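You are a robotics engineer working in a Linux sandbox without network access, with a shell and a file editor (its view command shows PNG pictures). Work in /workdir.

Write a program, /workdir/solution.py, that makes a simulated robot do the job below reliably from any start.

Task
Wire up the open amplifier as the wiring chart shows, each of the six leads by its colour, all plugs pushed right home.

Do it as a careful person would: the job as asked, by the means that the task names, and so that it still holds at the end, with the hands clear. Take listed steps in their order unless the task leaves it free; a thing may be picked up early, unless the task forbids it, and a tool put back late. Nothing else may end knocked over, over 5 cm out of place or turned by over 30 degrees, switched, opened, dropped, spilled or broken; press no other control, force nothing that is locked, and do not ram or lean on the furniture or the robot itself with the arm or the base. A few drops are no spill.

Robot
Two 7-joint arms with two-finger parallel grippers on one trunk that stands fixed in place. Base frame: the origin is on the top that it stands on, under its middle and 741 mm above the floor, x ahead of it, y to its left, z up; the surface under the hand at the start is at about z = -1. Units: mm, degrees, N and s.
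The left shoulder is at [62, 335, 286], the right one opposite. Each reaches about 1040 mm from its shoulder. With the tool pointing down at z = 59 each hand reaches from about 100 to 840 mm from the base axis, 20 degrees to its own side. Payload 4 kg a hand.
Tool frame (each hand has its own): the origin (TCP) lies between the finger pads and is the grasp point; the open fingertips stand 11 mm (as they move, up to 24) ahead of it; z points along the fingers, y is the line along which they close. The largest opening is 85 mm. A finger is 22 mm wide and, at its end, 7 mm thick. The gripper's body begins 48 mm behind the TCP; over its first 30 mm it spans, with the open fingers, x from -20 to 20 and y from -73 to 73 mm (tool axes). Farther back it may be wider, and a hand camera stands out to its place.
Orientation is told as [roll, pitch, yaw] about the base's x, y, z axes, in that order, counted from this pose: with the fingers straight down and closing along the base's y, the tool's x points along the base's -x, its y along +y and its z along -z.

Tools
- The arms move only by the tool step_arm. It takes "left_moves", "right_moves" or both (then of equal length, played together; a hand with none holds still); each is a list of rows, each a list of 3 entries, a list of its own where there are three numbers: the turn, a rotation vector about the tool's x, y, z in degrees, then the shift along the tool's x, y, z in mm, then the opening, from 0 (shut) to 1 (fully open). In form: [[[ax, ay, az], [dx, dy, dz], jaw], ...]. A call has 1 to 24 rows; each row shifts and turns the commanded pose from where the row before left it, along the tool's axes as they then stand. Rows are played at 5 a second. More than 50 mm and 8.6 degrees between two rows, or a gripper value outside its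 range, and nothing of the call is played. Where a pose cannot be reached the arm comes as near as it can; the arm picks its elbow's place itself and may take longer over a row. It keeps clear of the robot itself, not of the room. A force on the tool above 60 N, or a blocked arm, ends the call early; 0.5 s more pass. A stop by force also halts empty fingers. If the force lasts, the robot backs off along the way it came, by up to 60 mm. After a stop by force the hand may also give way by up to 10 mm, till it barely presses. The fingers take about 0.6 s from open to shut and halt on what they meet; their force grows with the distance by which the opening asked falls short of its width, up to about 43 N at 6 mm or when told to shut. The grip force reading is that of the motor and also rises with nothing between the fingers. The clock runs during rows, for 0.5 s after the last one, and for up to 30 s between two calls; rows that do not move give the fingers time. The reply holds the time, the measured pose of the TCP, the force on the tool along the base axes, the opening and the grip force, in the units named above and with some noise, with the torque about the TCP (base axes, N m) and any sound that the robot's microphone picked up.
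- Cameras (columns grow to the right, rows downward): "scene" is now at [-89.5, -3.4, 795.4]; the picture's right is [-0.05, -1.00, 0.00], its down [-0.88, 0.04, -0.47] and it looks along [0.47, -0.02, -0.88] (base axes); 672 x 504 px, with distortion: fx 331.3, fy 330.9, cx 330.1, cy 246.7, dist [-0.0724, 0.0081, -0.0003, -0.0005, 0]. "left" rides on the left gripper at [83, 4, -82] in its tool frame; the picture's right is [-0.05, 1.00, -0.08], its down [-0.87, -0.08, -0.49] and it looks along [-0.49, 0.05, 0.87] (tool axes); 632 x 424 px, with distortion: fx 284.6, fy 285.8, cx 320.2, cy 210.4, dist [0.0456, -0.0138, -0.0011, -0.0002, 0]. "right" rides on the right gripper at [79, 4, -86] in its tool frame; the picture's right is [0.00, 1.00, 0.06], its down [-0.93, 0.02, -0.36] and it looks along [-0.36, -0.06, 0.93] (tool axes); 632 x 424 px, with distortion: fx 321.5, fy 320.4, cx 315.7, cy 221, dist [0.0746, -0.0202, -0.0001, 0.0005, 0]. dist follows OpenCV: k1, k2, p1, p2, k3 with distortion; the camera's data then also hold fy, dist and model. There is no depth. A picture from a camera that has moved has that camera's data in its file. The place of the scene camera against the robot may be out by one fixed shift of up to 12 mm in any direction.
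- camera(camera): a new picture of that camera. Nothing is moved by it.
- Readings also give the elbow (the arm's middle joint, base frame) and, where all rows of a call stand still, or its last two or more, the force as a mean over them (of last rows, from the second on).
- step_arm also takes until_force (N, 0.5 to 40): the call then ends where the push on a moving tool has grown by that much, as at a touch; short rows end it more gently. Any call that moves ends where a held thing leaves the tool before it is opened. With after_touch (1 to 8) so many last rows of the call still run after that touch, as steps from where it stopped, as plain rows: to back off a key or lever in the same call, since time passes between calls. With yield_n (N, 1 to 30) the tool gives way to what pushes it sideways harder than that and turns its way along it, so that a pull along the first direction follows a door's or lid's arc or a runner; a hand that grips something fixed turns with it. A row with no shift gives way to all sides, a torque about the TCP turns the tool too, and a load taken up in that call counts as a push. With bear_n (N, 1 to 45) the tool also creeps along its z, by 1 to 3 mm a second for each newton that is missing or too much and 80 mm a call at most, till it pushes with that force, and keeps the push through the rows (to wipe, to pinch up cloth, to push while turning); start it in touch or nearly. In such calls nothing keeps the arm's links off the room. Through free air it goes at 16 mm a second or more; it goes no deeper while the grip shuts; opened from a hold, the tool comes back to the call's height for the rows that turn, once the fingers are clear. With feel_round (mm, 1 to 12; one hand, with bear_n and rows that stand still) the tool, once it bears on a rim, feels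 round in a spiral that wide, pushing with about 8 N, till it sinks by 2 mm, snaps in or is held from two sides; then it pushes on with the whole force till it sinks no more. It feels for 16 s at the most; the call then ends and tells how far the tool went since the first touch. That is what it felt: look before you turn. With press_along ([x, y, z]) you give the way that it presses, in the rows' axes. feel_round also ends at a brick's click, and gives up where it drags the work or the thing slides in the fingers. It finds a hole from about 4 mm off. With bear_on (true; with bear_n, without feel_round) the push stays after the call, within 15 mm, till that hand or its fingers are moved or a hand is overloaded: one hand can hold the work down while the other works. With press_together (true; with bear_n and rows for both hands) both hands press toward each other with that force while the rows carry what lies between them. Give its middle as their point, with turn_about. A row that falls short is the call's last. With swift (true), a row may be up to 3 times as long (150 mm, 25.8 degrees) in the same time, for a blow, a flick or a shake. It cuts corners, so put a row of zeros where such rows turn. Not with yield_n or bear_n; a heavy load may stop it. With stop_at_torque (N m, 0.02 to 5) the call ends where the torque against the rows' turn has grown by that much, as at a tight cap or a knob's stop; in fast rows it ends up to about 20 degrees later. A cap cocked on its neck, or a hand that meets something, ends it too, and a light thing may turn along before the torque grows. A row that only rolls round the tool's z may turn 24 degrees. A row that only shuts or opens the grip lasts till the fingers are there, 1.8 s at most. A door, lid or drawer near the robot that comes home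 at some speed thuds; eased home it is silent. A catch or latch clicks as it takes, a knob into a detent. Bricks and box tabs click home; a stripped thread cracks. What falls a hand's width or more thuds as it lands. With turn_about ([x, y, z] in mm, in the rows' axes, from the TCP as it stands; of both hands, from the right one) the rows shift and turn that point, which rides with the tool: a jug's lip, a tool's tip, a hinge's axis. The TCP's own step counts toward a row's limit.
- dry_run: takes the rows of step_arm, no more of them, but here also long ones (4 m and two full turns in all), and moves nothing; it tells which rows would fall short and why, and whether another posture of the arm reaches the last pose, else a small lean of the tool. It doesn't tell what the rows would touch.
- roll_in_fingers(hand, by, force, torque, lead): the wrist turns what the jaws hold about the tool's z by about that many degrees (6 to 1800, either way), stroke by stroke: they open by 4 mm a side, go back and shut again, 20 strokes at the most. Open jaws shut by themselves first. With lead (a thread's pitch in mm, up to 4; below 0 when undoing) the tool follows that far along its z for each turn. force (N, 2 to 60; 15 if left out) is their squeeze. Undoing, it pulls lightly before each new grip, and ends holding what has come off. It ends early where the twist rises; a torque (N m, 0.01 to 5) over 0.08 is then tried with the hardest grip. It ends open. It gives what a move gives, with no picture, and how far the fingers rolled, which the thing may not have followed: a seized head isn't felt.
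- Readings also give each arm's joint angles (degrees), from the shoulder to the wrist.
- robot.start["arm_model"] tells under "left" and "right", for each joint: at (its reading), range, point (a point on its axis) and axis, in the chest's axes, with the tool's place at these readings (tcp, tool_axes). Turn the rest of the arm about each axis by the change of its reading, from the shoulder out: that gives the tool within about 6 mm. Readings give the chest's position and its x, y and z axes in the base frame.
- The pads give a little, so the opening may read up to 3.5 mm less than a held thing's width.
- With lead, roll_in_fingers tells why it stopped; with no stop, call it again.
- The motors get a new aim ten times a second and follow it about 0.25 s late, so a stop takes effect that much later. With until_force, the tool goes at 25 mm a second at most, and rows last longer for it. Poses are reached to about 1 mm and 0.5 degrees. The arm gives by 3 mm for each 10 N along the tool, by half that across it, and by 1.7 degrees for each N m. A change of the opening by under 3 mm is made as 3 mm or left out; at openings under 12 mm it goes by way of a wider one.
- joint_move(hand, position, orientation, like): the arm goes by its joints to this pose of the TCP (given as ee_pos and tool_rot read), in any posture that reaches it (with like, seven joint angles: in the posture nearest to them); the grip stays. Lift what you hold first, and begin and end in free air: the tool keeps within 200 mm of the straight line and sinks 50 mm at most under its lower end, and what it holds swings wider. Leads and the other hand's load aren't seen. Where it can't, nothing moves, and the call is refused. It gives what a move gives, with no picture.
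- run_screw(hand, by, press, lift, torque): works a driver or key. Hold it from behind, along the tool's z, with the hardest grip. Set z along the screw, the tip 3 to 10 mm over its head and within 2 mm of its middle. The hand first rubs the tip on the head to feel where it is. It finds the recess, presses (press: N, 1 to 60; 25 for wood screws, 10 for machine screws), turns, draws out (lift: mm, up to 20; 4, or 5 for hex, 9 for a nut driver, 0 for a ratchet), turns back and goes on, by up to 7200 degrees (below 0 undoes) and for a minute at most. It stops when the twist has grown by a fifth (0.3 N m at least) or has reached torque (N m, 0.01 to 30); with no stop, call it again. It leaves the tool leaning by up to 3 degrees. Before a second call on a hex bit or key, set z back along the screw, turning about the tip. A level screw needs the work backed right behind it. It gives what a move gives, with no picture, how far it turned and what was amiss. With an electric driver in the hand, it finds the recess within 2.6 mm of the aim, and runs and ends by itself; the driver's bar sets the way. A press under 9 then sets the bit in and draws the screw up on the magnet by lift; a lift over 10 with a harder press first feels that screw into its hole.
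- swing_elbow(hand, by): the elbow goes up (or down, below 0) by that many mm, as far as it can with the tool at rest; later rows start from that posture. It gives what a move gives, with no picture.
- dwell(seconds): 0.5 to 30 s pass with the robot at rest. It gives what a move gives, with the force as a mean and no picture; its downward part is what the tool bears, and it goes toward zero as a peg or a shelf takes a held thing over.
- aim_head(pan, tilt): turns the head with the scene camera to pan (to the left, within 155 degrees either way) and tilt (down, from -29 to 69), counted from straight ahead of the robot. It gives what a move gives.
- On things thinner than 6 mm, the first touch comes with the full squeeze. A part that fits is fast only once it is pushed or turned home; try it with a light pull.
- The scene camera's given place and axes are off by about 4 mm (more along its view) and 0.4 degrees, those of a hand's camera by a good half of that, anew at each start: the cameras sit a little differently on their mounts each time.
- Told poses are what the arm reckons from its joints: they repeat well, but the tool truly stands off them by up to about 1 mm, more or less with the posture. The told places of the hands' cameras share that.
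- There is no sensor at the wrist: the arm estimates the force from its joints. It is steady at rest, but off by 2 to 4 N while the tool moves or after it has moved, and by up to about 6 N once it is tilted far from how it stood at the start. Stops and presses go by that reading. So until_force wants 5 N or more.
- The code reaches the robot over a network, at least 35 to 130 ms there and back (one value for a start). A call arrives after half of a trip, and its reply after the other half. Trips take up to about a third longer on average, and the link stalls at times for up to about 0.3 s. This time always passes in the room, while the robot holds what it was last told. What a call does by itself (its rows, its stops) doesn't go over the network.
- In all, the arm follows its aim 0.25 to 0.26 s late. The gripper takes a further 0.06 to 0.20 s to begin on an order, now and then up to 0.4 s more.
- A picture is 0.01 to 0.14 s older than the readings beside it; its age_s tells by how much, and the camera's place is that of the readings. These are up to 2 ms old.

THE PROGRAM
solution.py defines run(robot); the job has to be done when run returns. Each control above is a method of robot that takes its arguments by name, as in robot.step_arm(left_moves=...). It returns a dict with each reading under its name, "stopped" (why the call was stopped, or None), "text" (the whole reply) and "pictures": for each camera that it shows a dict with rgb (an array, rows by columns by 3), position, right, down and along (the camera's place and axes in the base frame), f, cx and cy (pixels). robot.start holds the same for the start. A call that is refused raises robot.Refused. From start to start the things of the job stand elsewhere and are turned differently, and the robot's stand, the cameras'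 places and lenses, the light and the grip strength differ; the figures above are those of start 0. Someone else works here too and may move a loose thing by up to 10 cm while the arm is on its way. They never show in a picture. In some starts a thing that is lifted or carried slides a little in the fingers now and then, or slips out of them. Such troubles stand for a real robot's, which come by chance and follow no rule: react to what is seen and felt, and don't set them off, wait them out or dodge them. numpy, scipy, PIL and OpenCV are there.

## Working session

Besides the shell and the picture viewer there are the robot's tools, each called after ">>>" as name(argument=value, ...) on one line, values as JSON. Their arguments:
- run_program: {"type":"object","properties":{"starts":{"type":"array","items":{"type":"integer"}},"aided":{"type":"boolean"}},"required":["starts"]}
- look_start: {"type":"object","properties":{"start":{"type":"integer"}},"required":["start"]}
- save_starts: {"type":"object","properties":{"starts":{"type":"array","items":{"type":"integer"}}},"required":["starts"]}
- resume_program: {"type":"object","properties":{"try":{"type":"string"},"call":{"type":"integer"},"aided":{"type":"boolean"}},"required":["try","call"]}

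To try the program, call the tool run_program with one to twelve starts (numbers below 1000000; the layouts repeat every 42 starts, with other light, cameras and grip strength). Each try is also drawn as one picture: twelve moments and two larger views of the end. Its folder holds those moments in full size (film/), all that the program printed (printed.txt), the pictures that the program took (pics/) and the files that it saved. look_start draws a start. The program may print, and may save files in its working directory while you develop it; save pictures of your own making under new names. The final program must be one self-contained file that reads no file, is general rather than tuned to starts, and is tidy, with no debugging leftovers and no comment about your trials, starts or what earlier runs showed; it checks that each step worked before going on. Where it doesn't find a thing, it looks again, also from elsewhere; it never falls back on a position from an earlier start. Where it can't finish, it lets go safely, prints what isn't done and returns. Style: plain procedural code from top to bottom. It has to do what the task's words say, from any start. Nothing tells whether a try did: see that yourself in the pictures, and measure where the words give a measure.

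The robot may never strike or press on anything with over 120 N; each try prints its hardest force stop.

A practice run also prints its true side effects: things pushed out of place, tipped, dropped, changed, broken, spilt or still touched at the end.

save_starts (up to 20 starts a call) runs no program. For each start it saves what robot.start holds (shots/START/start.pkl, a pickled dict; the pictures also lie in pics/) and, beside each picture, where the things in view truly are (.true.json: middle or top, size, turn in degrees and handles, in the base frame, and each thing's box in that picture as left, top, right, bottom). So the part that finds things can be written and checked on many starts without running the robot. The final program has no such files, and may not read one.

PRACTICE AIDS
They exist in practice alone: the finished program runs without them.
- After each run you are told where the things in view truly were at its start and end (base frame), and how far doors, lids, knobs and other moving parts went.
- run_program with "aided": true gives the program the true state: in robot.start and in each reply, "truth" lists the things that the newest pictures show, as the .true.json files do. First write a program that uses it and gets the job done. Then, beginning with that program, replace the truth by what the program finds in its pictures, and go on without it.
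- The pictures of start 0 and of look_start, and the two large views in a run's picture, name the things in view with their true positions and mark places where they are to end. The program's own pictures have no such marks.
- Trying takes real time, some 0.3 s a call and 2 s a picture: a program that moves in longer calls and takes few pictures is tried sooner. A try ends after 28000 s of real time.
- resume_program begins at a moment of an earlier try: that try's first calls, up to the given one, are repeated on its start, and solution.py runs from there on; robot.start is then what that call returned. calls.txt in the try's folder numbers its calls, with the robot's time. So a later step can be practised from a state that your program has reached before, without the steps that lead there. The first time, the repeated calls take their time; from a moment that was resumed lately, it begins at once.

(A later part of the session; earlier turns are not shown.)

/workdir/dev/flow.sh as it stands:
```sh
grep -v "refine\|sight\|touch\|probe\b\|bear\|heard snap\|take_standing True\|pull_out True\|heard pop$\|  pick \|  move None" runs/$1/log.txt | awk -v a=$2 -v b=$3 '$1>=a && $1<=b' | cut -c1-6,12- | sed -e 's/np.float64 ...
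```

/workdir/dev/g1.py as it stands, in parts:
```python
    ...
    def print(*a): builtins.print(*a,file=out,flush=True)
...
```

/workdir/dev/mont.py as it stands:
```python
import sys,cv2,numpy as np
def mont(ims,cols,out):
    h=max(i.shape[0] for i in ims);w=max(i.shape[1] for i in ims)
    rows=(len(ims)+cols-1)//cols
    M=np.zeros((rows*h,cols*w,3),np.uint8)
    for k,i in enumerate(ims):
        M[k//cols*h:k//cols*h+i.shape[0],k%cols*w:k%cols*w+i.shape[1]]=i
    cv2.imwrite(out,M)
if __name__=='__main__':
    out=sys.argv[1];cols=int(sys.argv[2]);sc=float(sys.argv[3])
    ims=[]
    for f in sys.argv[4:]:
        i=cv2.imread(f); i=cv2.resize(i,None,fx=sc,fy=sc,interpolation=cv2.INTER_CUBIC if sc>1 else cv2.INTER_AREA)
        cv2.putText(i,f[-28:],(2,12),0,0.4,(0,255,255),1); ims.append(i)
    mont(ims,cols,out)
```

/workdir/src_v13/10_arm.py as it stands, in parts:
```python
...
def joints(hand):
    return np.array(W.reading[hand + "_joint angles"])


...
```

```bash
cd /workdir; sh dev/flow.sh 043_start416 1630 2900 190 | grep -v 'LOOP?'
```

```text
 1639 find purple pick #126 ['[ 364 -297 6] h157 t0 s1.80','[ 422 -274 6] h132 t0 s1.80'] []
 1654 take_up [10.6 -0 31.4] skew 0 tip 0.6 None call 865
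 1654 route sock 11 side -59 way (-108,245,0) [ -5 49 -0 126 -53 58 -4] 12 rank 0/8
 1721 finish True True | 1.4,0,-2,None -6.6,24.6,10,None -6.6,24.6,16,None -6.6,24.7,21,None -6.7,24.6,27,None -6.7,24.7,32,None -6.7,24.6,3,None
 1722 GAP #130 0.4 None None
 1722 PUSH 11 True right probes 2 shoulder 0 lean 35 tip 0.6 call 907
 1755 find purple pick #138 ['[ 190 -242 10] h-84 t18 s1.80'] []
 1773 take_up [10.1 -0 32.1] skew 0 tip 8.51 None call 942
 1773 route None
 1798 find purple pick #145 ['[ 189 -243 10] h-81 t19 s1.80'] []
 1811 take_up [ 7.2 -0 33.7] skew 0 tip 7.6 None call 969
 1811 route sock 6 side -170 way False [ 77 61 -47 93 72 94 19] 4.8 rank 0/2
 1852 finish True True | 0.1,-0.3,1,None -9.7,23.5,7,None -9.6,22.7,10,None -9.6,22.7,15,None -9.6,22.7,19,None -9.5,22.7,23,None -9.5,22.8,30,None -9.5,22.8,31,None -9.6,22.6,8,None -9.8,22
 1853 GAP #149 0.2 None None
 1853 PUSH 6 True left probes 1 shoulder 0 lean 45 tip 7.6 call 1007
 1898 move ('left','[291 266 6] h-46 t0 s1.79','back 12 lean -20 flip 1 cost 20',([352.1,361 ,26 ]))
 1898 find white move #161 ['[291 266 6] h-46 t0 s1.79','[260 237 6] h-66 t0 s1.76'] [([261,235,5],90),([293,265,5],90)]
 1919 take_up [13.6 -0 16.2] skew 0 tip 0.52 ([293,265,5],90) call 1045
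 1956 move ('right','[260 237 6] h-66 t0 s1.76','back 39 lean 0 flip -1 cost 30.6',([228.2,352.2,23.7]))
 1976 find white pick #167 ['[259 231 6] h-78 t0 s1.80','[350 359 6] h32 t0 s1.64'] [([260,229,5],90),([353,361,5],90)]
 2008 take_up [ 4.9 0 34.8] skew 0 tip 0.09 ([352,362,5],90) call 1075
 2008 route sock 0 side 0 way (180,245,0) [ 56 52 -0 83 -30 70 -39] 13.3 rank 9/25
 2093 finish True True | 0.8,-0.9,2,2 -9.8,20.8,4,1 -9.8,20.8,8,1 -9.8,20.8,14,1 -9.8,20.8,18,1 -9.7,20.9,22,1 -9.7,20.9,25,1 -9.7,20.8,29,1 -9.6,20.8,34,1 -9.7,20.8,10,1 -9.9,20.9,0,1
 2094 GAP #171 0 ([176,131,53],2) 8.93
 2094 PUSH 0 True right probes 1 shoulder 0 lean 55 tip 0.09 call 1118
 2115 REFUSED joint_move it found no way there; nothing moved
 2115 dry right hand would fall short: row 7,8,9,10,11 (row 7: the arm would meet the other arm; short by 5 mm and 2 degrees; no clear posture reaches the last pose from he
 2115 travel failed right [ 74.5 61 -55.3 73.7 20.6 65.8 -128.5] [ 79.3 51 -53.4 84.9 41.8 83.7 -56.9]
 2115 go_to failed right [-32.4 109.8 128.5]
 2121 find white pick #176 ['[ -2 117 6] h-162 t0 s1.79'] [([-4,116,5],90),([176,131,53],2)]
 2139 take_up [ 7.8 -0 33.5] skew 0 tip 0.41 ([-4,116,5],90) call 1147
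 2139 route sock 1 side -10 way False [ 45 50 0 96 -39 68 -29] 7.6 rank 0/5
 2155 PUSH 1 False right probes 0 shoulder 0 lean 45 tip 0.41 call 1154
 2195 move ('right','[ 4 121 6] h150 t0 s1.71','back 1 lean 0 flip 1 cost 23.1',([182.1,223.7,23.7]))
 2195 PULL ('right',0,(55),(28.138246799419676))
 2195 find white move #182 ['[ 4 121 6] h150 t0 s1.71'] [([2,123,5],90),([177,131,53],0)]
 2212 take_up [ 0.4 -0 17.7] skew 0 tip 0.75 ([2,123,5],90) call 1177
 2255 find white pick #187 ['[193 225 6] h-170 t0 s1.60'] [([191,225,5],90),([177,131,53],0)]
 2282 take_up [ 4.2 0 35.4] skew 0 tip 2.6 ([189,224,5],90) call 1207
 2282 route sock 1 side -10 way False [ 43 44 -0 107 -22 66 -17] 6.5 rank 0/5
 2296 PUSH 1 False left probes 0 shoulder 0 lean 50 tip 2.6 call 1214
 2354 move ('right','[249 249 6] h133 t0 s1.67','back 12 lean 25 flip 1 cost 17.9',([194.5,256.8,26.1]))
 2354 PULL ('right',0,(55),(25.138246799419676))
 2354 find white move #197 ['[249 249 6] h133 t0 s1.67'] [([247,252,5],90),([177,131,53],1)]
 2370 take_up [ 7.3 0 25.3] skew 0 tip 0.5 ([246,251,5],90) call 1247
 2396 find white pick #200 ['[190 259 6] h162 t0 s1.70'] [([187,260,5],90),([177,131,53],0)]
 2409 take_up [ 5.8 -0 34.8] skew 0 tip 0.86 ([201,255,6],96) call 1267
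 2409 route sock 1 side -10 way False [ 47 47 -0 99 -37 64 -32] 8.4 rank 0/7
 2448 finish False False | -0.6,-2,0,7 -11.3,15,1,53
 2452 take_standing False 0
 2452 PUSH 1 False right probes 1 shoulder 1 lean 50 tip 0.86 call 1302
 2470 LEFT? 1 False #205-205
 2471 LEFT? 1 False #206-206
 2471 no view right [175.8 64.9 5.8]
 2471 no view left [175.8 64.9 5.8]
 2471 no view right [175.8 64.9 5.8]
 2471 no view left [175.8 64.9 5.8]
 2498 no view left [105.4 284.3 5.8]
 2498 no view right [105.4 284.3 5.8]
 2498 PULL ('right',0,(55),(29.638246799419676))
 2498 find white pull #208 [] [([242,22,35],90),([177,131,53],1)]
 2517 route sock 0 side 180 way (59,245,0.8) [ 69 55 -51 102 74 82 26] 14.6 rank 5/20
 2578 STOP step_arm stopped in row 1 (right hand): the held thing left the tool; the commanded pose is now the measured one
 2590 finish True True | 0.1,0.3,2,1 -7.1,22.4,6,0 -7.1,22.4,10,1 -7.1,22.3,13,1 -7.1,22.4,17,1 -7,22.4,23,1 -7.1,22.4,27,1 -7.1,22.4,30,1 -7.3,22.3,9,1 -7.3,22.4,0,1
 2591 GAP #212 0 ([177,131,52],1) 7.89
 2591 PUSH 0 True right probes 1 shoulder 0 lean 55 tip 0.86 call 1372
 2608 GONE? 11 False #214
 2609 GONE? 6 False #215
 2613 GONE? 0 False #216
 2619 move ('right','[254 228 6] h108 t0 s1.78','back 12 lean 0 flip 1 cost 17.6',([225.1,290.2,23.7]))
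 2619 find white move #218 ['[254 228 6] h108 t0 s1.78'] [([254,232,5],90),([177,131,52],1)]
 2630 take_up [13.1 0 17.4] skew 0 tip 0.43 ([253,232,5],90) call 1399
 2657 move ('right','[225 280 6] h86 t0 s1.78','back 12 lean 0 flip 1 cost 18.3',([225.6,292.8,23.7]))
 2657 find white pick #222 ['[225 280 6] h86 t0 s1.78'] [([226,284,5],92),([177,131,52],0)]
 2679 take_up [ 7.3 -0 32.4] skew 0 tip -0.06 ([225,284,5],91) call 1424
 2679 route sock 1 side -10 way False [ 41 48 0 103 -23 71 -15] 9.5 rank 0/3
 2731 finish False False | -7.3,22.7,0,3
 2738 PUSH 1 False left probes 1 shoulder 1 lean 45 tip -0.06 call 1480
 2786 find white pick #230 ['[228 267 8] h102 t12 s1.76'] [([228,270,7],77),([177,131,52],0)]
 2799 take_up [ 7.3 0 33 ] skew 0 tip 4.7 ([227,270,7],77) call 1511
 2799 route sock 1 side -10 way False [ 45 50 0 96 -39 68 -29] 11.6 rank 0/5
 2850 finish False True | -5.9,21.8,27,2 -6,21.7,32,2 -6.1,21.7,6,2 -5.8,21.7,1,2
 2850 GAP #234 5 ([177,66,53],2) 8.79
 2852 GAP #235 0 ([177,66,53],1) 8.79
 2852 PUSH 1 True right probes 1 shoulder 1 lean 45 tip 4.7 call 1564
 2868 GONE? 11 False #237
 2870 GONE? 6 False #238
 2872 GONE? 0 False #239
 2873 GONE? 1 False #240
 2888 END {3: 'green',2: 'green',7: 'yellow',8: 'yellow',4: 'red',9: 'red',5: 'blue',10: 'blue',11: 'purple',6: 'purple',0: 'white',1: 'white'}
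```

```bash
cd /workdir; cat dev/pics.py; python dev/pics.py 043_start413 0.75 116 117 118 119 120 121 122 123 124 125 126 131 132 133 138 144; grep -A3 -B1 felt runs/043_start413/log.txt | tail -30 | cut -c1-200; python - <<'E'
import json
for l in open('runs/043_start413/joints.txt'):
    j=json.loads(l)
    if 831<=j[0]<=838 or 853<=j[0]<=861 or 876<=j[0]<=884 or 907<=j[0]<=915 or 936<=j[0]<=944 or 964<=j[0]<=970: print(j[0],j[1],j[2],j[4],j[5],j[6] and j[6][:90],j[7][-3:])
E
```

```text
import sys,pickle,cv2,numpy as np
sys.path.insert(0,'dev')
from mont import mont
log,w=pickle.load(open('runs/'+sys.argv[1]+'/log.pkl','rb'));sc=float(sys.argv[2]);ims=[]
for n in sys.argv[3:]:
    i=cv2.resize(np.asarray(log[int(n)][1]['rgb'],np.uint8)[...,::-1],None,fx=sc,fy=sc,interpolation=cv2.INTER_AREA);cv2.putText(i,n,(2,14),0,0.5,(0,255,255),1);ims.append(i)
mont(ims,min(len(ims),int(2.01/sc)),'/tmp/m.png')
--
 1652 2842   route sock 10 side -80 way False [  4.  50.   0. 122. -78.  56. -10.] 0.8 rank 0/5
 1652 2854    felt [[-2.5, 0.6, -2.0]]
 1657 2862   heard thud
 1691 2885 INSPECT #129 set() [ 5.4 -2.9]
 1691 2885   no view right [379.3 -37.9   5.7]
--
 1721 2907   route sock 10 side -80 way False [  3.  50.  -0. 120. -77.  57. -11.] 2.8 rank 0/5
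 1721 2919    felt [[-2.0, 0.8, -0.7]]
 1726 2930   AMP MOVED [ 7. -7.  0.] step_arm ['wire_lead', 'plug_in', 'deliver', 'feel_along', 'follow'] call 910
 1758 2953 INSPECT #136 set() [14.2 -5.9]
 1758 2953   no view right [387.7 -39.7   5.7]
--
 1784 2973   route sock 10 side -50 way False [ 14.  49.  -0.  95. -40.  63. -36.] 2.4 rank 0/3
 1784 2984    felt [[-2.6, 0.6, -1.6]]
 1820 3010 INSPECT #142 set() [ 7.3 -2.2]
 1820 3010   no view right [410.  -42.1   5.7]
 1820 3010   no view left [410.  -42.1   5.7]
--
 1873 3074     bear 21.0 True [-0.2  0.1  0.5] 12.6 ([420.0, -41.0, 53.0], 4) | 0.1,6.0,5,1 0.2,5.1,8,2 -0.1,4.3,11,3 -0.3,3.6,14,4 -0.5,2.6,14,3 -0.2,0.5,13,4!
 1875 3080    felt [[0.1, -1.9, -4.1]]
 1884 3096     touch 14 [-9.1 -0.6 22.7] 4.1 ([420.0, -41.0, 53.0], 4)
 1890 3115     finish True True | -0.0,0.4,0,4 -9.1,22.7,10,4 -9.2,22.7,14,4 -9.5,21.9,18,5 -9.5,21.9,24,5 -9.5,21.8,29,5 -9.4,21.4,31,5 -9.0,21.3,6,5 -8.9,21.3,0,4
 1892 3119     GAP #148 0.2 ([420.0, -41.0, 52.0], 4) 11.24
--
 1931 3154     closed 0.0 1.6 [0.4 0.3 0.5]
 1931 3171    felt [[0.7, -3.4, -1.3]]
 1938 3177   SNAG ['g', 'drag_lead'] 7 8 [ 3.2 -3.7  1. ] [336.6 -32.4 107.6] stopped in row 2 (right hand): the force on the tool changed by as much as was asked; the commanded pose now lies on the r
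 1944 3197   dragged [([340.0, -63.0, 52.0], 4), ([420.0, -43.0, 52.0], 2)] call 1030
 1949 3201   LOOP? 6 blue False False #155-155
831 step_arm 1547.6 [[0.5, -0.3, -0.1], [0.2, -0.7, -0.2]] [85.2, 12.0] None ['take_up', 'close_on', 'set_gap']
833 step_arm 1558.7 [[0.5, -0.3, 0.0], [-0.5, -0.8, -2.0]] [85.2, 12.0] None ['lay_down', 'feel_along', 'follow']
834 step_arm 1560.4 [[0.4, -0.3, -0.1], [0.5, -0.4, -0.8]] [85.2, 12.0] stopped in row 4 (left hand): the force on the tool changed by as much as was asked; the c ['lay_down', 'put_down', 'follow']
835 step_arm 1561.4 [[0.8, -0.3, 0.1], [0.4, -0.4, -1.0]] [85.2, 20.8] None ['put_down', 'let_go', 'set_gap']
836 step_arm 1563.1 [[0.7, -0.3, -0.1], [-0.9, -0.3, -1.0]] [85.2, 20.8] None ['withdraw', 'feel_along', 'follow']
838 step_arm 1566.3 [[0.6, -0.4, 0.0], [-0.4, -0.2, -1.7]] [85.2, 20.8] None ['withdraw', 'feel_along', 'follow']
853 step_arm 1603.8 [[2.0, 1.2, 1.4], [1.0, -1.1, -2.0]] [12.0, 84.8] None ['take_up', 'close_on', 'set_gap']
855 step_arm 1609.8 [[-0.1, 2.2, -2.9], [1.0, -1.1, -2.5]] [12.0, 84.8] stopped in row 10 (right hand): the force on the tool changed by as much as was asked; the ['deliver', 'feel_along', 'follow']
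856 step_arm 1612.0 [[-1.2, -0.6, -2.1], [1.2, -1.2, -2.4]] [0.0, 84.8] stopped in row 9 (right hand): the held thing left the tool; the commanded pose is now the ['deliver', 'feel_along', 'follow']
857 step_arm 1616.5 [[-1.7, -1.9, -0.5], [1.1, -1.1, -2.5]] [0.0, 84.8] None ['deliver', 'feel_along', 'follow']
858 step_arm 1617.7 [[-2.2, -1.5, -0.9], [1.2, -1.2, -2.5]] [20.8, 84.8] None ['deliver', 'let_go', 'set_gap']
859 step_arm 1619.4 [[-0.4, -0.5, -2.6], [1.1, -1.2, -2.4]] [20.8, 84.8] None ['withdraw', 'feel_along', 'follow']
861 step_arm 1620.9 [[1.0, 0.2, -1.6], [1.1, -1.2, -2.6]] [20.8, 84.8] None ['withdraw', 'feel_along', 'follow']
876 step_arm 1652.1 [[-0.8, 0.3, 1.6], [1.1, -1.2, -2.3]] [12.0, 84.8] None ['take_up', 'close_on', 'set_gap']
878 step_arm 1656.6 [[-2.5, 0.6, -2.0], [1.1, -1.2, -2.4]] [12.0, 84.8] stopped in row 7 (right hand): the force on the tool changed by as much as was asked; the  ['deliver', 'feel_along', 'follow']
879 step_arm 1659.4 [[-2.0, -0.9, 1.1], [1.3, -1.2, -2.5]] [0.0, 84.8] stopped in row 10 (right hand): the held thing left the tool; the commanded pose is now th ['deliver', 'feel_along', 'follow']
880 step_arm 1664.1 [[0.9, -2.8, -1.1], [1.0, -1.3, -2.5]] [0.0, 84.8] None ['deliver', 'feel_along', 'follow']
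881 step_arm 1665.3 [[1.1, -2.8, -1.2], [1.3, -1.1, -2.7]] [20.8, 84.8] None ['deliver', 'let_go', 'set_gap']
882 step_arm 1667.0 [[-0.4, -1.3, -1.5], [1.0, -1.2, -2.5]] [20.8, 84.8] None ['withdraw', 'feel_along', 'follow']
884 step_arm 1668.6 [[0.5, -1.0, -1.3], [1.1, -1.2, -2.7]] [20.8, 84.8] None ['withdraw', 'feel_along', 'follow']
907 step_arm 1721.0 [[-0.2, -0.3, 2.2], [1.1, -1.3, -2.6]] [12.0, 84.8] None ['take_up', 'close_on', 'set_gap']
909 step_arm 1725.5 [[-2.0, 0.8, -0.7], [0.9, -1.3, -2.8]] [12.0, 84.8] stopped in row 8 (right hand): the force on the tool changed by as much as was asked; the  ['deliver', 'feel_along', 'follow']
910 step_arm 1728.9 [[0.1, -1.5, -1.0], [1.0, -1.1, -2.7]] [0.0, 84.8] stopped in row 13 (right hand): the held thing left the tool; the commanded pose is now th ['deliver', 'feel_along', 'follow']
911 step_arm 1732.9 [[1.1, -2.3, -1.2], [1.2, -1.3, -2.6]] [0.0, 84.8] None ['deliver', 'feel_along', 'follow']
912 step_arm 1734.3 [[1.0, -2.4, -1.2], [1.0, -1.1, -2.5]] [20.8, 84.8] None ['deliver', 'let_go', 'set_gap']
913 step_arm 1736.0 [[-0.6, -0.9, -2.7], [1.1, -1.2, -2.8]] [20.8, 84.8] None ['withdraw', 'feel_along', 'follow']
915 step_arm 1737.6 [[-1.5, -1.5, -2.4], [1.2, -1.4, -2.6]] [20.8, 84.8] None ['withdraw', 'feel_along', 'follow']
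936 step_arm 1784.1 [[0.8, 0.2, 0.3], [0.9, -1.1, -2.3]] [12.0, 84.8] None ['take_up', 'close_on', 'set_gap']
938 step_arm 1788.8 [[-2.6, 0.6, -1.6], [0.8, -1.1, -2.5]] [12.0, 84.8] stopped in row 6 (right hand): the force on the tool changed by as much as was asked; the  ['deliver', 'feel_along', 'follow']
939 step_arm 1791.7 [[0.6, -1.4, -0.3], [0.9, -1.3, -2.5]] [0.0, 84.8] stopped in row 9 (right hand): the held thing left the tool; the commanded pose is now the ['deliver', 'feel_along', 'follow']
940 step_arm 1795.7 [[-1.1, -2.9, -0.7], [0.9, -1.2, -2.5]] [0.0, 84.8] None ['deliver', 'feel_along', 'follow']
941 step_arm 1796.9 [[-1.6, -2.9, -0.7], [0.9, -1.4, -2.5]] [20.8, 84.8] None ['deliver', 'let_go', 'set_gap']
942 step_arm 1798.6 [[0.0, -1.0, -3.3], [0.7, -1.3, -2.5]] [20.8, 84.8] None ['withdraw', 'feel_along', 'follow']
944 step_arm 1800.1 [[-0.4, -1.5, -0.6], [0.7, -1.3, -2.4]] [20.8, 84.8] None ['withdraw', 'feel_along', 'follow']
964 step_arm 1850.2 [[0.2, 0.4, 1.8], [0.4, -0.9, -2.5]] [12.0, 84.8] None ['take_up', 'close_on', 'set_gap']
966 step_arm 1859.2 [[0.2, -1.7, 0.2], [0.4, -0.9, -2.4]] [12.0, 84.8] None ['deliver', 'feel_along', 'follow']
968 step_arm 1860.5 [[0.9, -1.6, -0.6], [0.4, -1.0, -2.5]] [12.0, 84.8] None ['feel_for_hole', 'come_down', 'follow']
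970 step_arm 1861.4 [[0.0, -2.2, -0.3], [0.4, -0.8, -2.6]] [12.0, 84.8] None ['feel_for_hole', 'come_down', 'follow']
```

View /tmp/m.png

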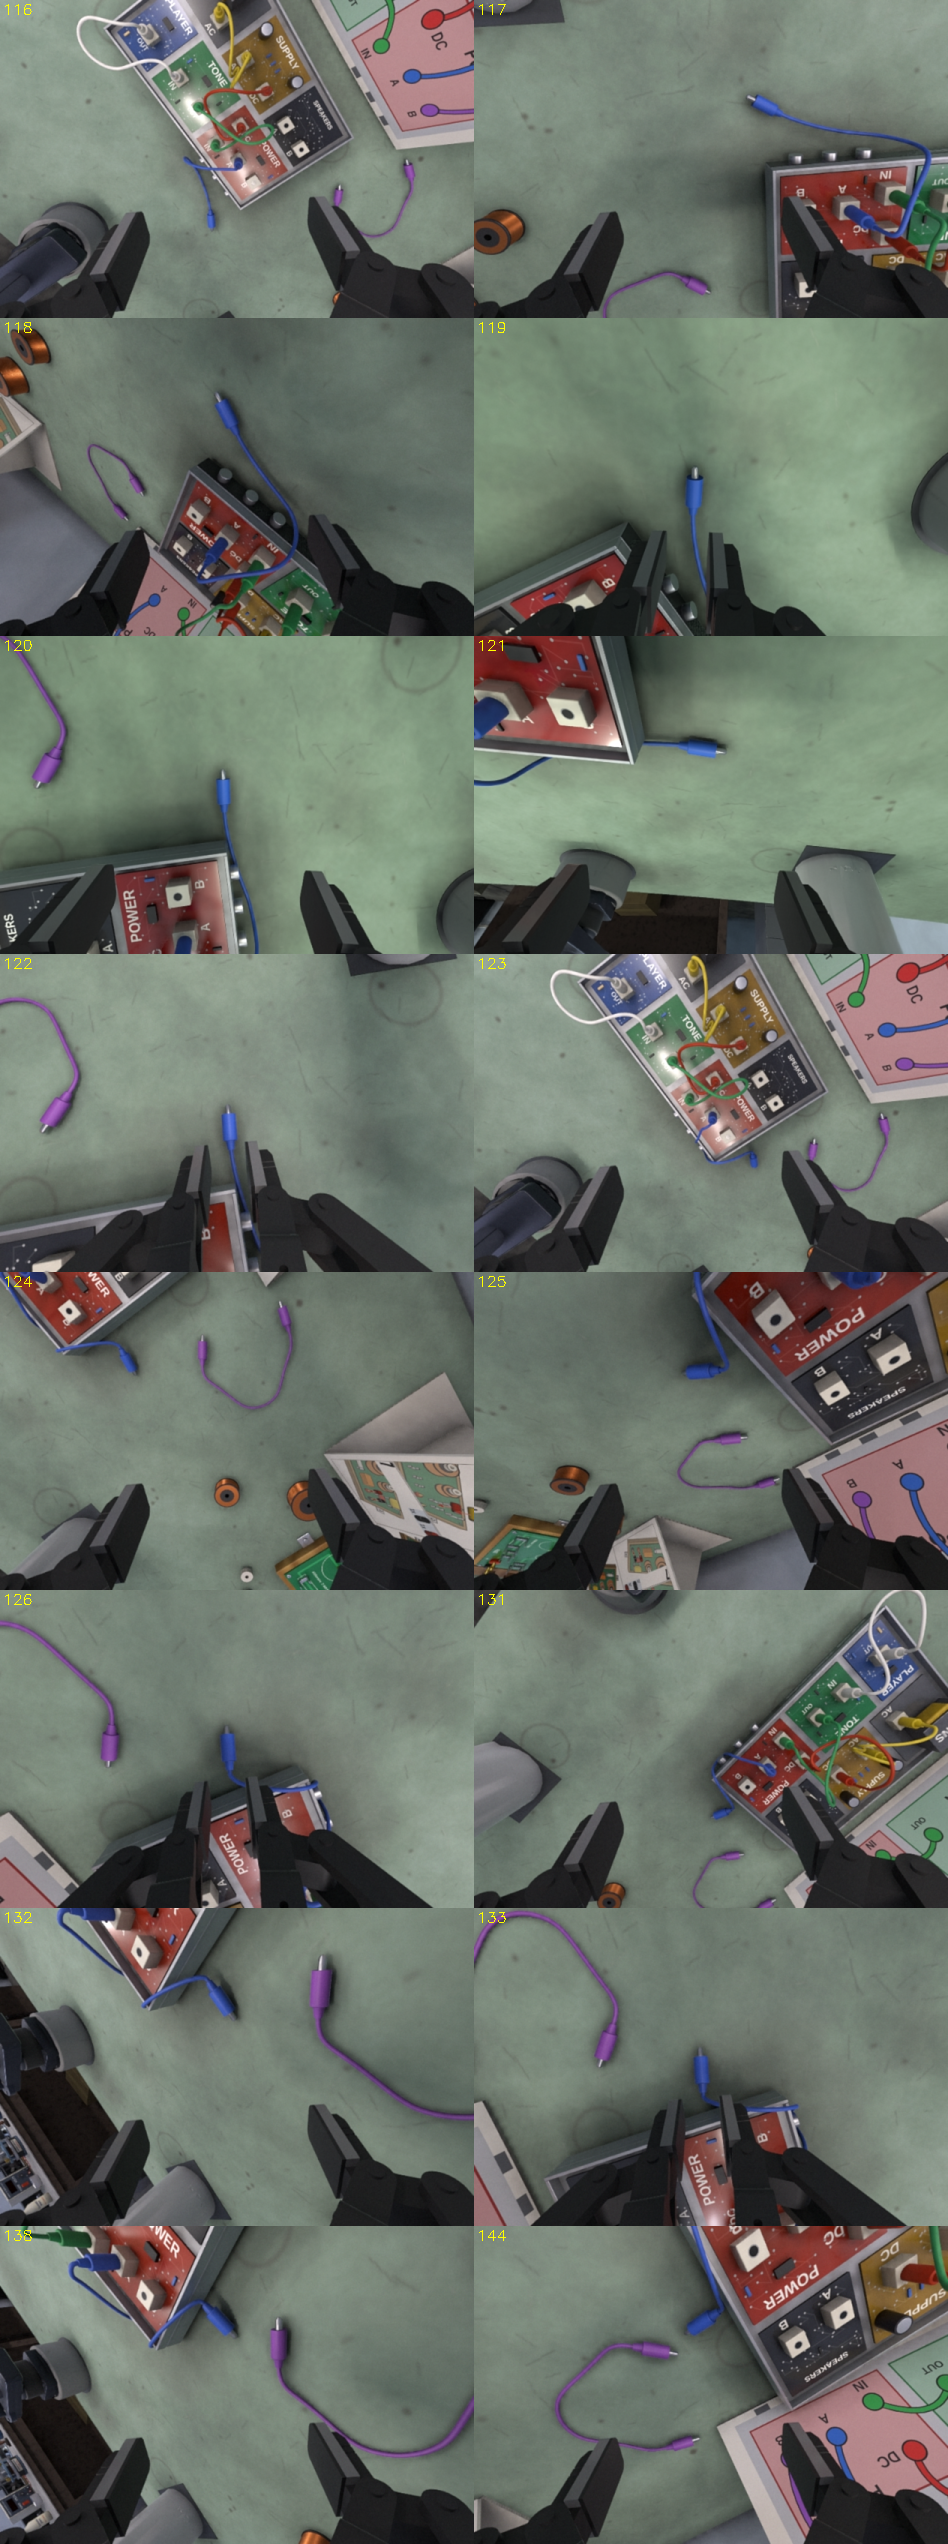

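```bash
cd /workdir; cat > dev/t70.py <<'E'
import json,glob,re,sys
tot=[0,0]
for d in sorted(sum([glob.glob('runs/%s_*'%a) for a in sys.argv[1:]],[])):
    try: J=[json.loads(l) for l in open(d+'/joints.txt')]
    except Exception: continue
    L=open(d+'/log.txt').read().split('\n')
    routes=[(float(l.split()[0]),'way False' in l,i) for i,l in enumerate(L) if ' route sock' in l]
    for k,(t,second,i) in enumerate(routes):
        tot[second]+=1
        t1=routes[k+1][0] if k+1<len(routes) else 1e9
        ev=[]
        for j in J:
            if t-1<j[2]<t1 and j[7][-3:]==['deliver','feel_along','follow'] and j[6]:
                ev.append(('slip' if 'left the tool' in j[6] else 'F')+'@%d/r%s'%(j[2]-t,re.search(r'row (\d+)',j[6]).group(1)))
        if ev:
            nxt=[l for l in L[i:(routes[k+1][2] if k+1<len(routes) else None)] if 'PUSH' in l or 'SNAG' in l and 'deliver' in l or 'AMP MOVED' in l]
            print(d[5:],int(t),'2nd' if second else '1st',L[i].split('route')[1][:26],ev,[' '.join(x.split()[2:8])[:34] for x in nxt])
print(tot)
E
python dev/t70.py 030 031 032 033 034 035 036 037 038 039 041 043
```

```text
033_start162 479 1st  sock 0 side -130 way (59, ['F@25/r22'] ['PUSH 0 True right probes 1']
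034_start176 724 1st  sock 2 side 59 way (168,  ['F@6/r4'] ['PUSH 2 True left probes 1']
034_start207 1417 2nd  sock 1 side 180 way False ['F@5/r12', 'F@9/r12'] ['AMP MOVED [22. 4. 9.] step_arm', 'AMP MOVED [ -9. -37. -2.]', 'AMP MOVED [ 6. -7. -7.]', 'PUSH 1 False right probes 1']
035_start218 525 2nd  sock 1 side -130 way Fals ['F@43/r1', 'F@44/r1'] ['PUSH 1 False right probes 2', "SNAG ['plug_in', 'deliver'] 1 25 ["]
035_start218 623 1st  sock 0 side 70 way (144,  ['F@11/r10', 'slip@14/r2'] []
035_start218 750 1st  sock 0 side -90 way (119, ['F@10/r16', 'F@14/r10', 'F@19/r5', 'F@21/r2'] ["SNAG ['plug_in', 'deliver'] 16 39 "]
035_start218 905 1st  sock 0 side 59 way (144,  ['F@10/r10', 'F@11/r1'] ["SNAG ['plug_in', 'deliver'] 9 36 ["]
035_start218 978 1st  sock 0 side -90 way (119, ['F@10/r11', 'F@11/r1'] ["SNAG ['plug_in', 'deliver'] 10 39 "]
035_start218 1208 1st  sock 0 side 29 way (144,  ['F@11/r11', 'F@13/r2'] ["SNAG ['plug_in', 'deliver'] 11 38 "]
035_start218 2424 1st  sock 1 side 90 way (132,  ['F@10/r10', 'F@12/r2'] ["SNAG ['plug_in', 'deliver'] 10 38 "]
035_start218 2491 1st  sock 0 side -120 way (48, ['F@15/r16', 'F@18/r4'] ["SNAG ['plug_in', 'deliver'] 18 44 "]
035_start218 2610 1st  sock 1 side 50 way (132,  ['F@10/r10', 'slip@12/r1'] []
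035_start218 2678 1st  sock 1 side 59 way (132,  ['F@12/r13', 'F@14/r5'] []
035_start218 2952 1st  sock 1 side 29 way (132,  ['F@15/r23', 'slip@17/r4'] []
035_start218 3165 1st  sock 1 side 59 way (132,  ['slip@11/r10'] []
038_start302 3446 1st  sock 2 side 20 way (168,  ['slip@14/r13', 'slip@15/r1'] ['PUSH 2 False left probes 1']
038_start302 5486 1st  sock 3 side -19 way (108, ['slip@31/r3'] ['PUSH 3 False left probes 2']
043_start412 597 2nd  sock 9 side -50 way False ['F@8/r21', 'F@9/r2'] ["SNAG ['plug_in', 'deliver'] 19 32 "]
043_start413 1604 2nd  sock 10 side -50 way Fals ['F@5/r10', 'slip@8/r9'] []
043_start413 1652 2nd  sock 10 side -80 way Fals ['F@4/r7', 'slip@7/r10'] []
043_start413 1721 2nd  sock 10 side -80 way Fals ['F@4/r8', 'slip@7/r13'] ['AMP MOVED [ 7. -7. 0.]']
043_start413 1784 2nd  sock 10 side -50 way Fals ['F@4/r6', 'slip@7/r9'] []
043_start420 147 1st  sock 7 side -140 way (96, ['F@36/r12'] ['PUSH 7 True right probes 1']
[482, 408]
```

```bash
cd /workdir; sh dev/flow.sh 034_start207 1250 1700 190 | grep -v 'LOOP?'; sh dev/flow.sh 043_start412 480 760 190| grep -v 'LOOP?'; cat dev/test2.py
```

```text
 1261 finish True True | -1.4,-0,-2,1 -9.2,19.7,11,0 -9.6,19.5,16,1 -9.2,18.8,19,1 -9.1,18.7,24,0 -9,18.7,32,0 -8.8,19,2,0
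 1262 GAP #89 0 ([299,168,45],0) 7.71
 1262 PUSH 0 True left probes 1 shoulder 0 lean 40 tip 1.09 call 685
 1299 move ('right','[242 234 2] h102 t0 s1.53','back 12 lean 0 flip 1 cost 14',([239.3,320.4,20.3]))
 1299 find white move #93 ['[242 234 2] h102 t0 s1.53'] [([241,237,2],91),([299,168,45],0)]
 1322 take_up [11.8 0 18.9] tip 1.38 ([241,237,2],91) call 712
 1352 move ('right','[275 248 2] h67 t0 s1.77','back 12 lean 0 flip 1 cost 13.9',([279.7,334.1,20.3]))
 1352 find white move #96 ['[275 248 2] h67 t0 s1.77'] [([275,251,2],92),([299,168,45],0)]
 1368 take_up [11.6 0 18.8] tip 1.26 ([276,251,2],92) call 734
 1397 find white pick #99 ['[293 280 2] h69 t0 s1.74'] [([294,283,2],92),([299,168,45],0)]
 1417 take_up [ 8.4 -0 30.8] tip 0.83 ([294,283,2],92) call 756
 1417 route sock 1 side 180 way False [ 78 56 -24 107 84 76 19] 4.7 rank 0/2
 1417 felt [[-1,-2.5,-5.7]]
 1423 AMP MOVED [22 4 9] step_arm ['wire_lead','plug_in','deliver','feel_along','follow'] call 759
 1427 AMP MOVED [ -9 -37 -2] step_arm ['wire_lead','plug_in','deliver','feel_along','follow'] call 760
 1430 AMP MOVED [ 6 -7 -7] step_arm ['push_home','feel_for_hole','come_down','follow'] call 762
 1454 finish False False | -0.1,7.6,2,32 -8.5,15.7,0,20
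 1456 felt [[-5.3,-3.2,2.5]]
 1458 take_standing False 20.9
 1458 PUSH 1 False right probes 1 shoulder 1 lean 35 tip 0.83 call 787
 1472 INSPECT #104 set() [ 24.7 -41.6]
 1474 CLEARED 1 #105 {7: 'yellow',8: 'yellow',4: 'red',9: 'red',3: 'green',2: 'green',0: 'white'}
 1474 no view right [304.2 110.1 2 ]
 1474 no view left [304.2 110.1 2 ]
 1474 no view right [304.2 110.1 2 ]
 1474 no view left [304.2 110.1 2 ]
 1500 PULL ('right',0,(55),(22.500786363846206))
 1500 find white pull #108 [] [([281,110,40],29),([316,122,45],2)]
 1514 route sock 0 side -149 way (84,223) [ 76 38 -0 122 104 25 34] 7 rank 0/39
 1517 pull_out False 3.2
 1532 GONE? 0 False #111
 1548 PULL ('right',0,(55),(21.232869483672843))
 1548 find white pull #114 [] [([286,135,31],67),([310,121,43],85)]
 1567 route sock 0 side -149 way (84,223) [ 76 38 -0 122 104 25 34] 7 rank 0/37
 1579 pull_out False 12
 1610 PULL ('right',0,(55),(20.05898898017282))
 1610 find white pull #119 [] [([287,136,31],68),([310,122,43],85)]
 1628 route sock 0 side -149 way (84,223) [ 76 38 -0 122 104 25 34] 7 rank 0/23
 1640 pull_out False 12.5
 1673 PULL ('right',0,(65),(20.985762244822272))
 1673 find white pull #124 [] [([288,136,31],69),([315,121,42],90)]
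 1691 take_standing False 0
 528 finish True True | 0.8,-0.7,0,3 -12.6,25.4,8,3 -12.4,25.3,13,4 -12.3,25.1,17,3 -12.4,25.1,24,3 -12.3,25.1,28,3 -12.2,23.9,30,3 -12.3,23.8,4,3 -12.6,23.9,0,2
 530 GAP #43 -0 ([267,-22,55],2) 13.32
 530 PUSH 4 True left probes 1 shoulder 0 lean 55 tip 2.15 call 237
 568 move ('right','[ 82 -65 5] h-145 t0 s1.80','back 39 lean 45 flip 1 cost 27.8',([129.8,40.3,23.6]))
 568 find red pick #51 ['[ 82 -65 5] h-145 t0 s1.80'] [([79,-64,5],90),([267,-22,55],2)]
 597 take_up [ 7.2 -0 34.4] skew -0.44 tip 1.35 ([75,-62,5],90) call 276
 597 route sock 9 side -50 way False [ 19 47 -0 108 -51 58 -28] 0.9 rank 0/10
 597 felt [[3.3,3.7,-4]]
 606 SNAG ['plug_in','deliver'] 19 32 [ 3.2 5.1 -5.4] [176.1 -51.4 143.4] stopped in row 2 (right hand): the force on the tool changed by as much as was asked; the commanded pose now lies on
 659 find red pick #59 ['[ 88 -59 5] h166 t0 s1.80'] [([87,-58,5],90),([267,-23,55],3)]
 682 take_up [ 6.8 0 33.2] skew 0 tip 0.76 ([87,-58,5],90) call 315
 682 route sock 9 side -19 way False [ 40 64 0 60 -14 99 -17] 2.7 rank 0/8
 731 finish True True | 0.8,-0.1,2,1 -9.7,25.8,9,1 -9.8,25.8,13,1 -9.7,25.7,17,1 -9.4,25.7,23,0 -9.3,25.7,27,0 -9.2,25.5,31,0 -9.4,25.3,5,1 -9.4,25.3,1,1
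 732 GAP #63 -0 ([324,-1,54],1) 11.48
 732 PUSH 9 True left probes 1 shoulder 0 lean 45 tip 0.76 call 354
 735 dry left hand would fall short: row 1 (row 1: joint 6 at its end (1 is at the shoulder); short by 39 mm and 0 degrees; no clear posture reaches the last pose from here; i
 735 dry left hand would fall short: row 1 (row 1: joint 6 at its end (1 is at the shoulder); short by 5 mm and 0 degrees; another posture of the arm reaches the last pose)


# ---- test: lay loops over sockets, then turn them over
def hull(lead):
    mid=socket_top(list(W.wiring[lead])).mean(0)
    space=mid+at_height(grid(np.arange(-110,111,2),np.arange(-110,111,2)).reshape(-1,2),0)+np.arange(0,130,2)[:,None,None]*UP
    cord=True;inf=0
    for v in [W.top_view]+[go_and_look(working_hand(),mid+50*UP,280,0.5*w-UP) for w in heading(np.radians([0,100,-100]))]:
        if not v: continue
        rgb,free=sample(v,space);lk=likeness(v,rgb,free,lead,1.0)>0.3
        ray=space-v.place;hit=to_amp(v.place+ray*(W.bench+32*W.scale-v.place[2])/ray[...,2:])
        cord&=lk|~free;inf=inf+(lk&~in_box(hit,BOARDS[2 if lead=='red' else 0][0],4))
    return space[cord&(inf>=2)]
def lay_over(lead,s):
    c=hull(lead);ends=from_amp(SOCKETS[list(W.wiring[lead])],76);t=socket_top(s)+4*UP
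    d=norm(c[:,None]-ends);c,d=c[d.min(1)>35],d[d.min(1)>35]
    if not len(c): return False
    want=norm(t-ends);i=(np.abs((d[:,0]-d[:,1])-(want[0]-want[1]))+0.5*np.maximum(want.min()-d.min(1),0)).argmin()
    cord=c[norm(c-c[i])<9]
    if len(cord)<4: return False
    drag=best_turn_over(lead,cord)
    if not drag: return False
    over=at_height((drag.point+t)/2,max(drag.point[2],ends[0,2]+35))
    drag.path=np.vstack([np.linspace(drag.point+10*UP,over,4),np.linspace(over,t+38*UP,4),np.linspace(t+30*UP,t+4*UP,3)])-drag.point
    drag_lead(lead,drag);inspect_amp();say('  LAID',lead,s,lead_now(lead),'#%d'%(len(_log)-1));return True
def _run(robot):
    set_up(robot);study_bench();W.turned_over=[]
    lead,socks=(('red',(2,3,8,5,10,2,3,8)),('blue',(6,11,3,9,6,11)))[int(W.amp_middle[0]*10)%3==0]
    wire_lead(lead)
    for s in socks:
        if open_sockets(lead): break
        if lay_over(lead,s):
            W.turned_over=[]
            clear_sockets(next(c for c in W.wiring if s in W.wiring[c]));say('  AFTER',lead,s,W.turned_over,lead_now(lead),tr(lead),'#%d'%(len(_log)-1))
    for h in HANDS: rest(h)
```

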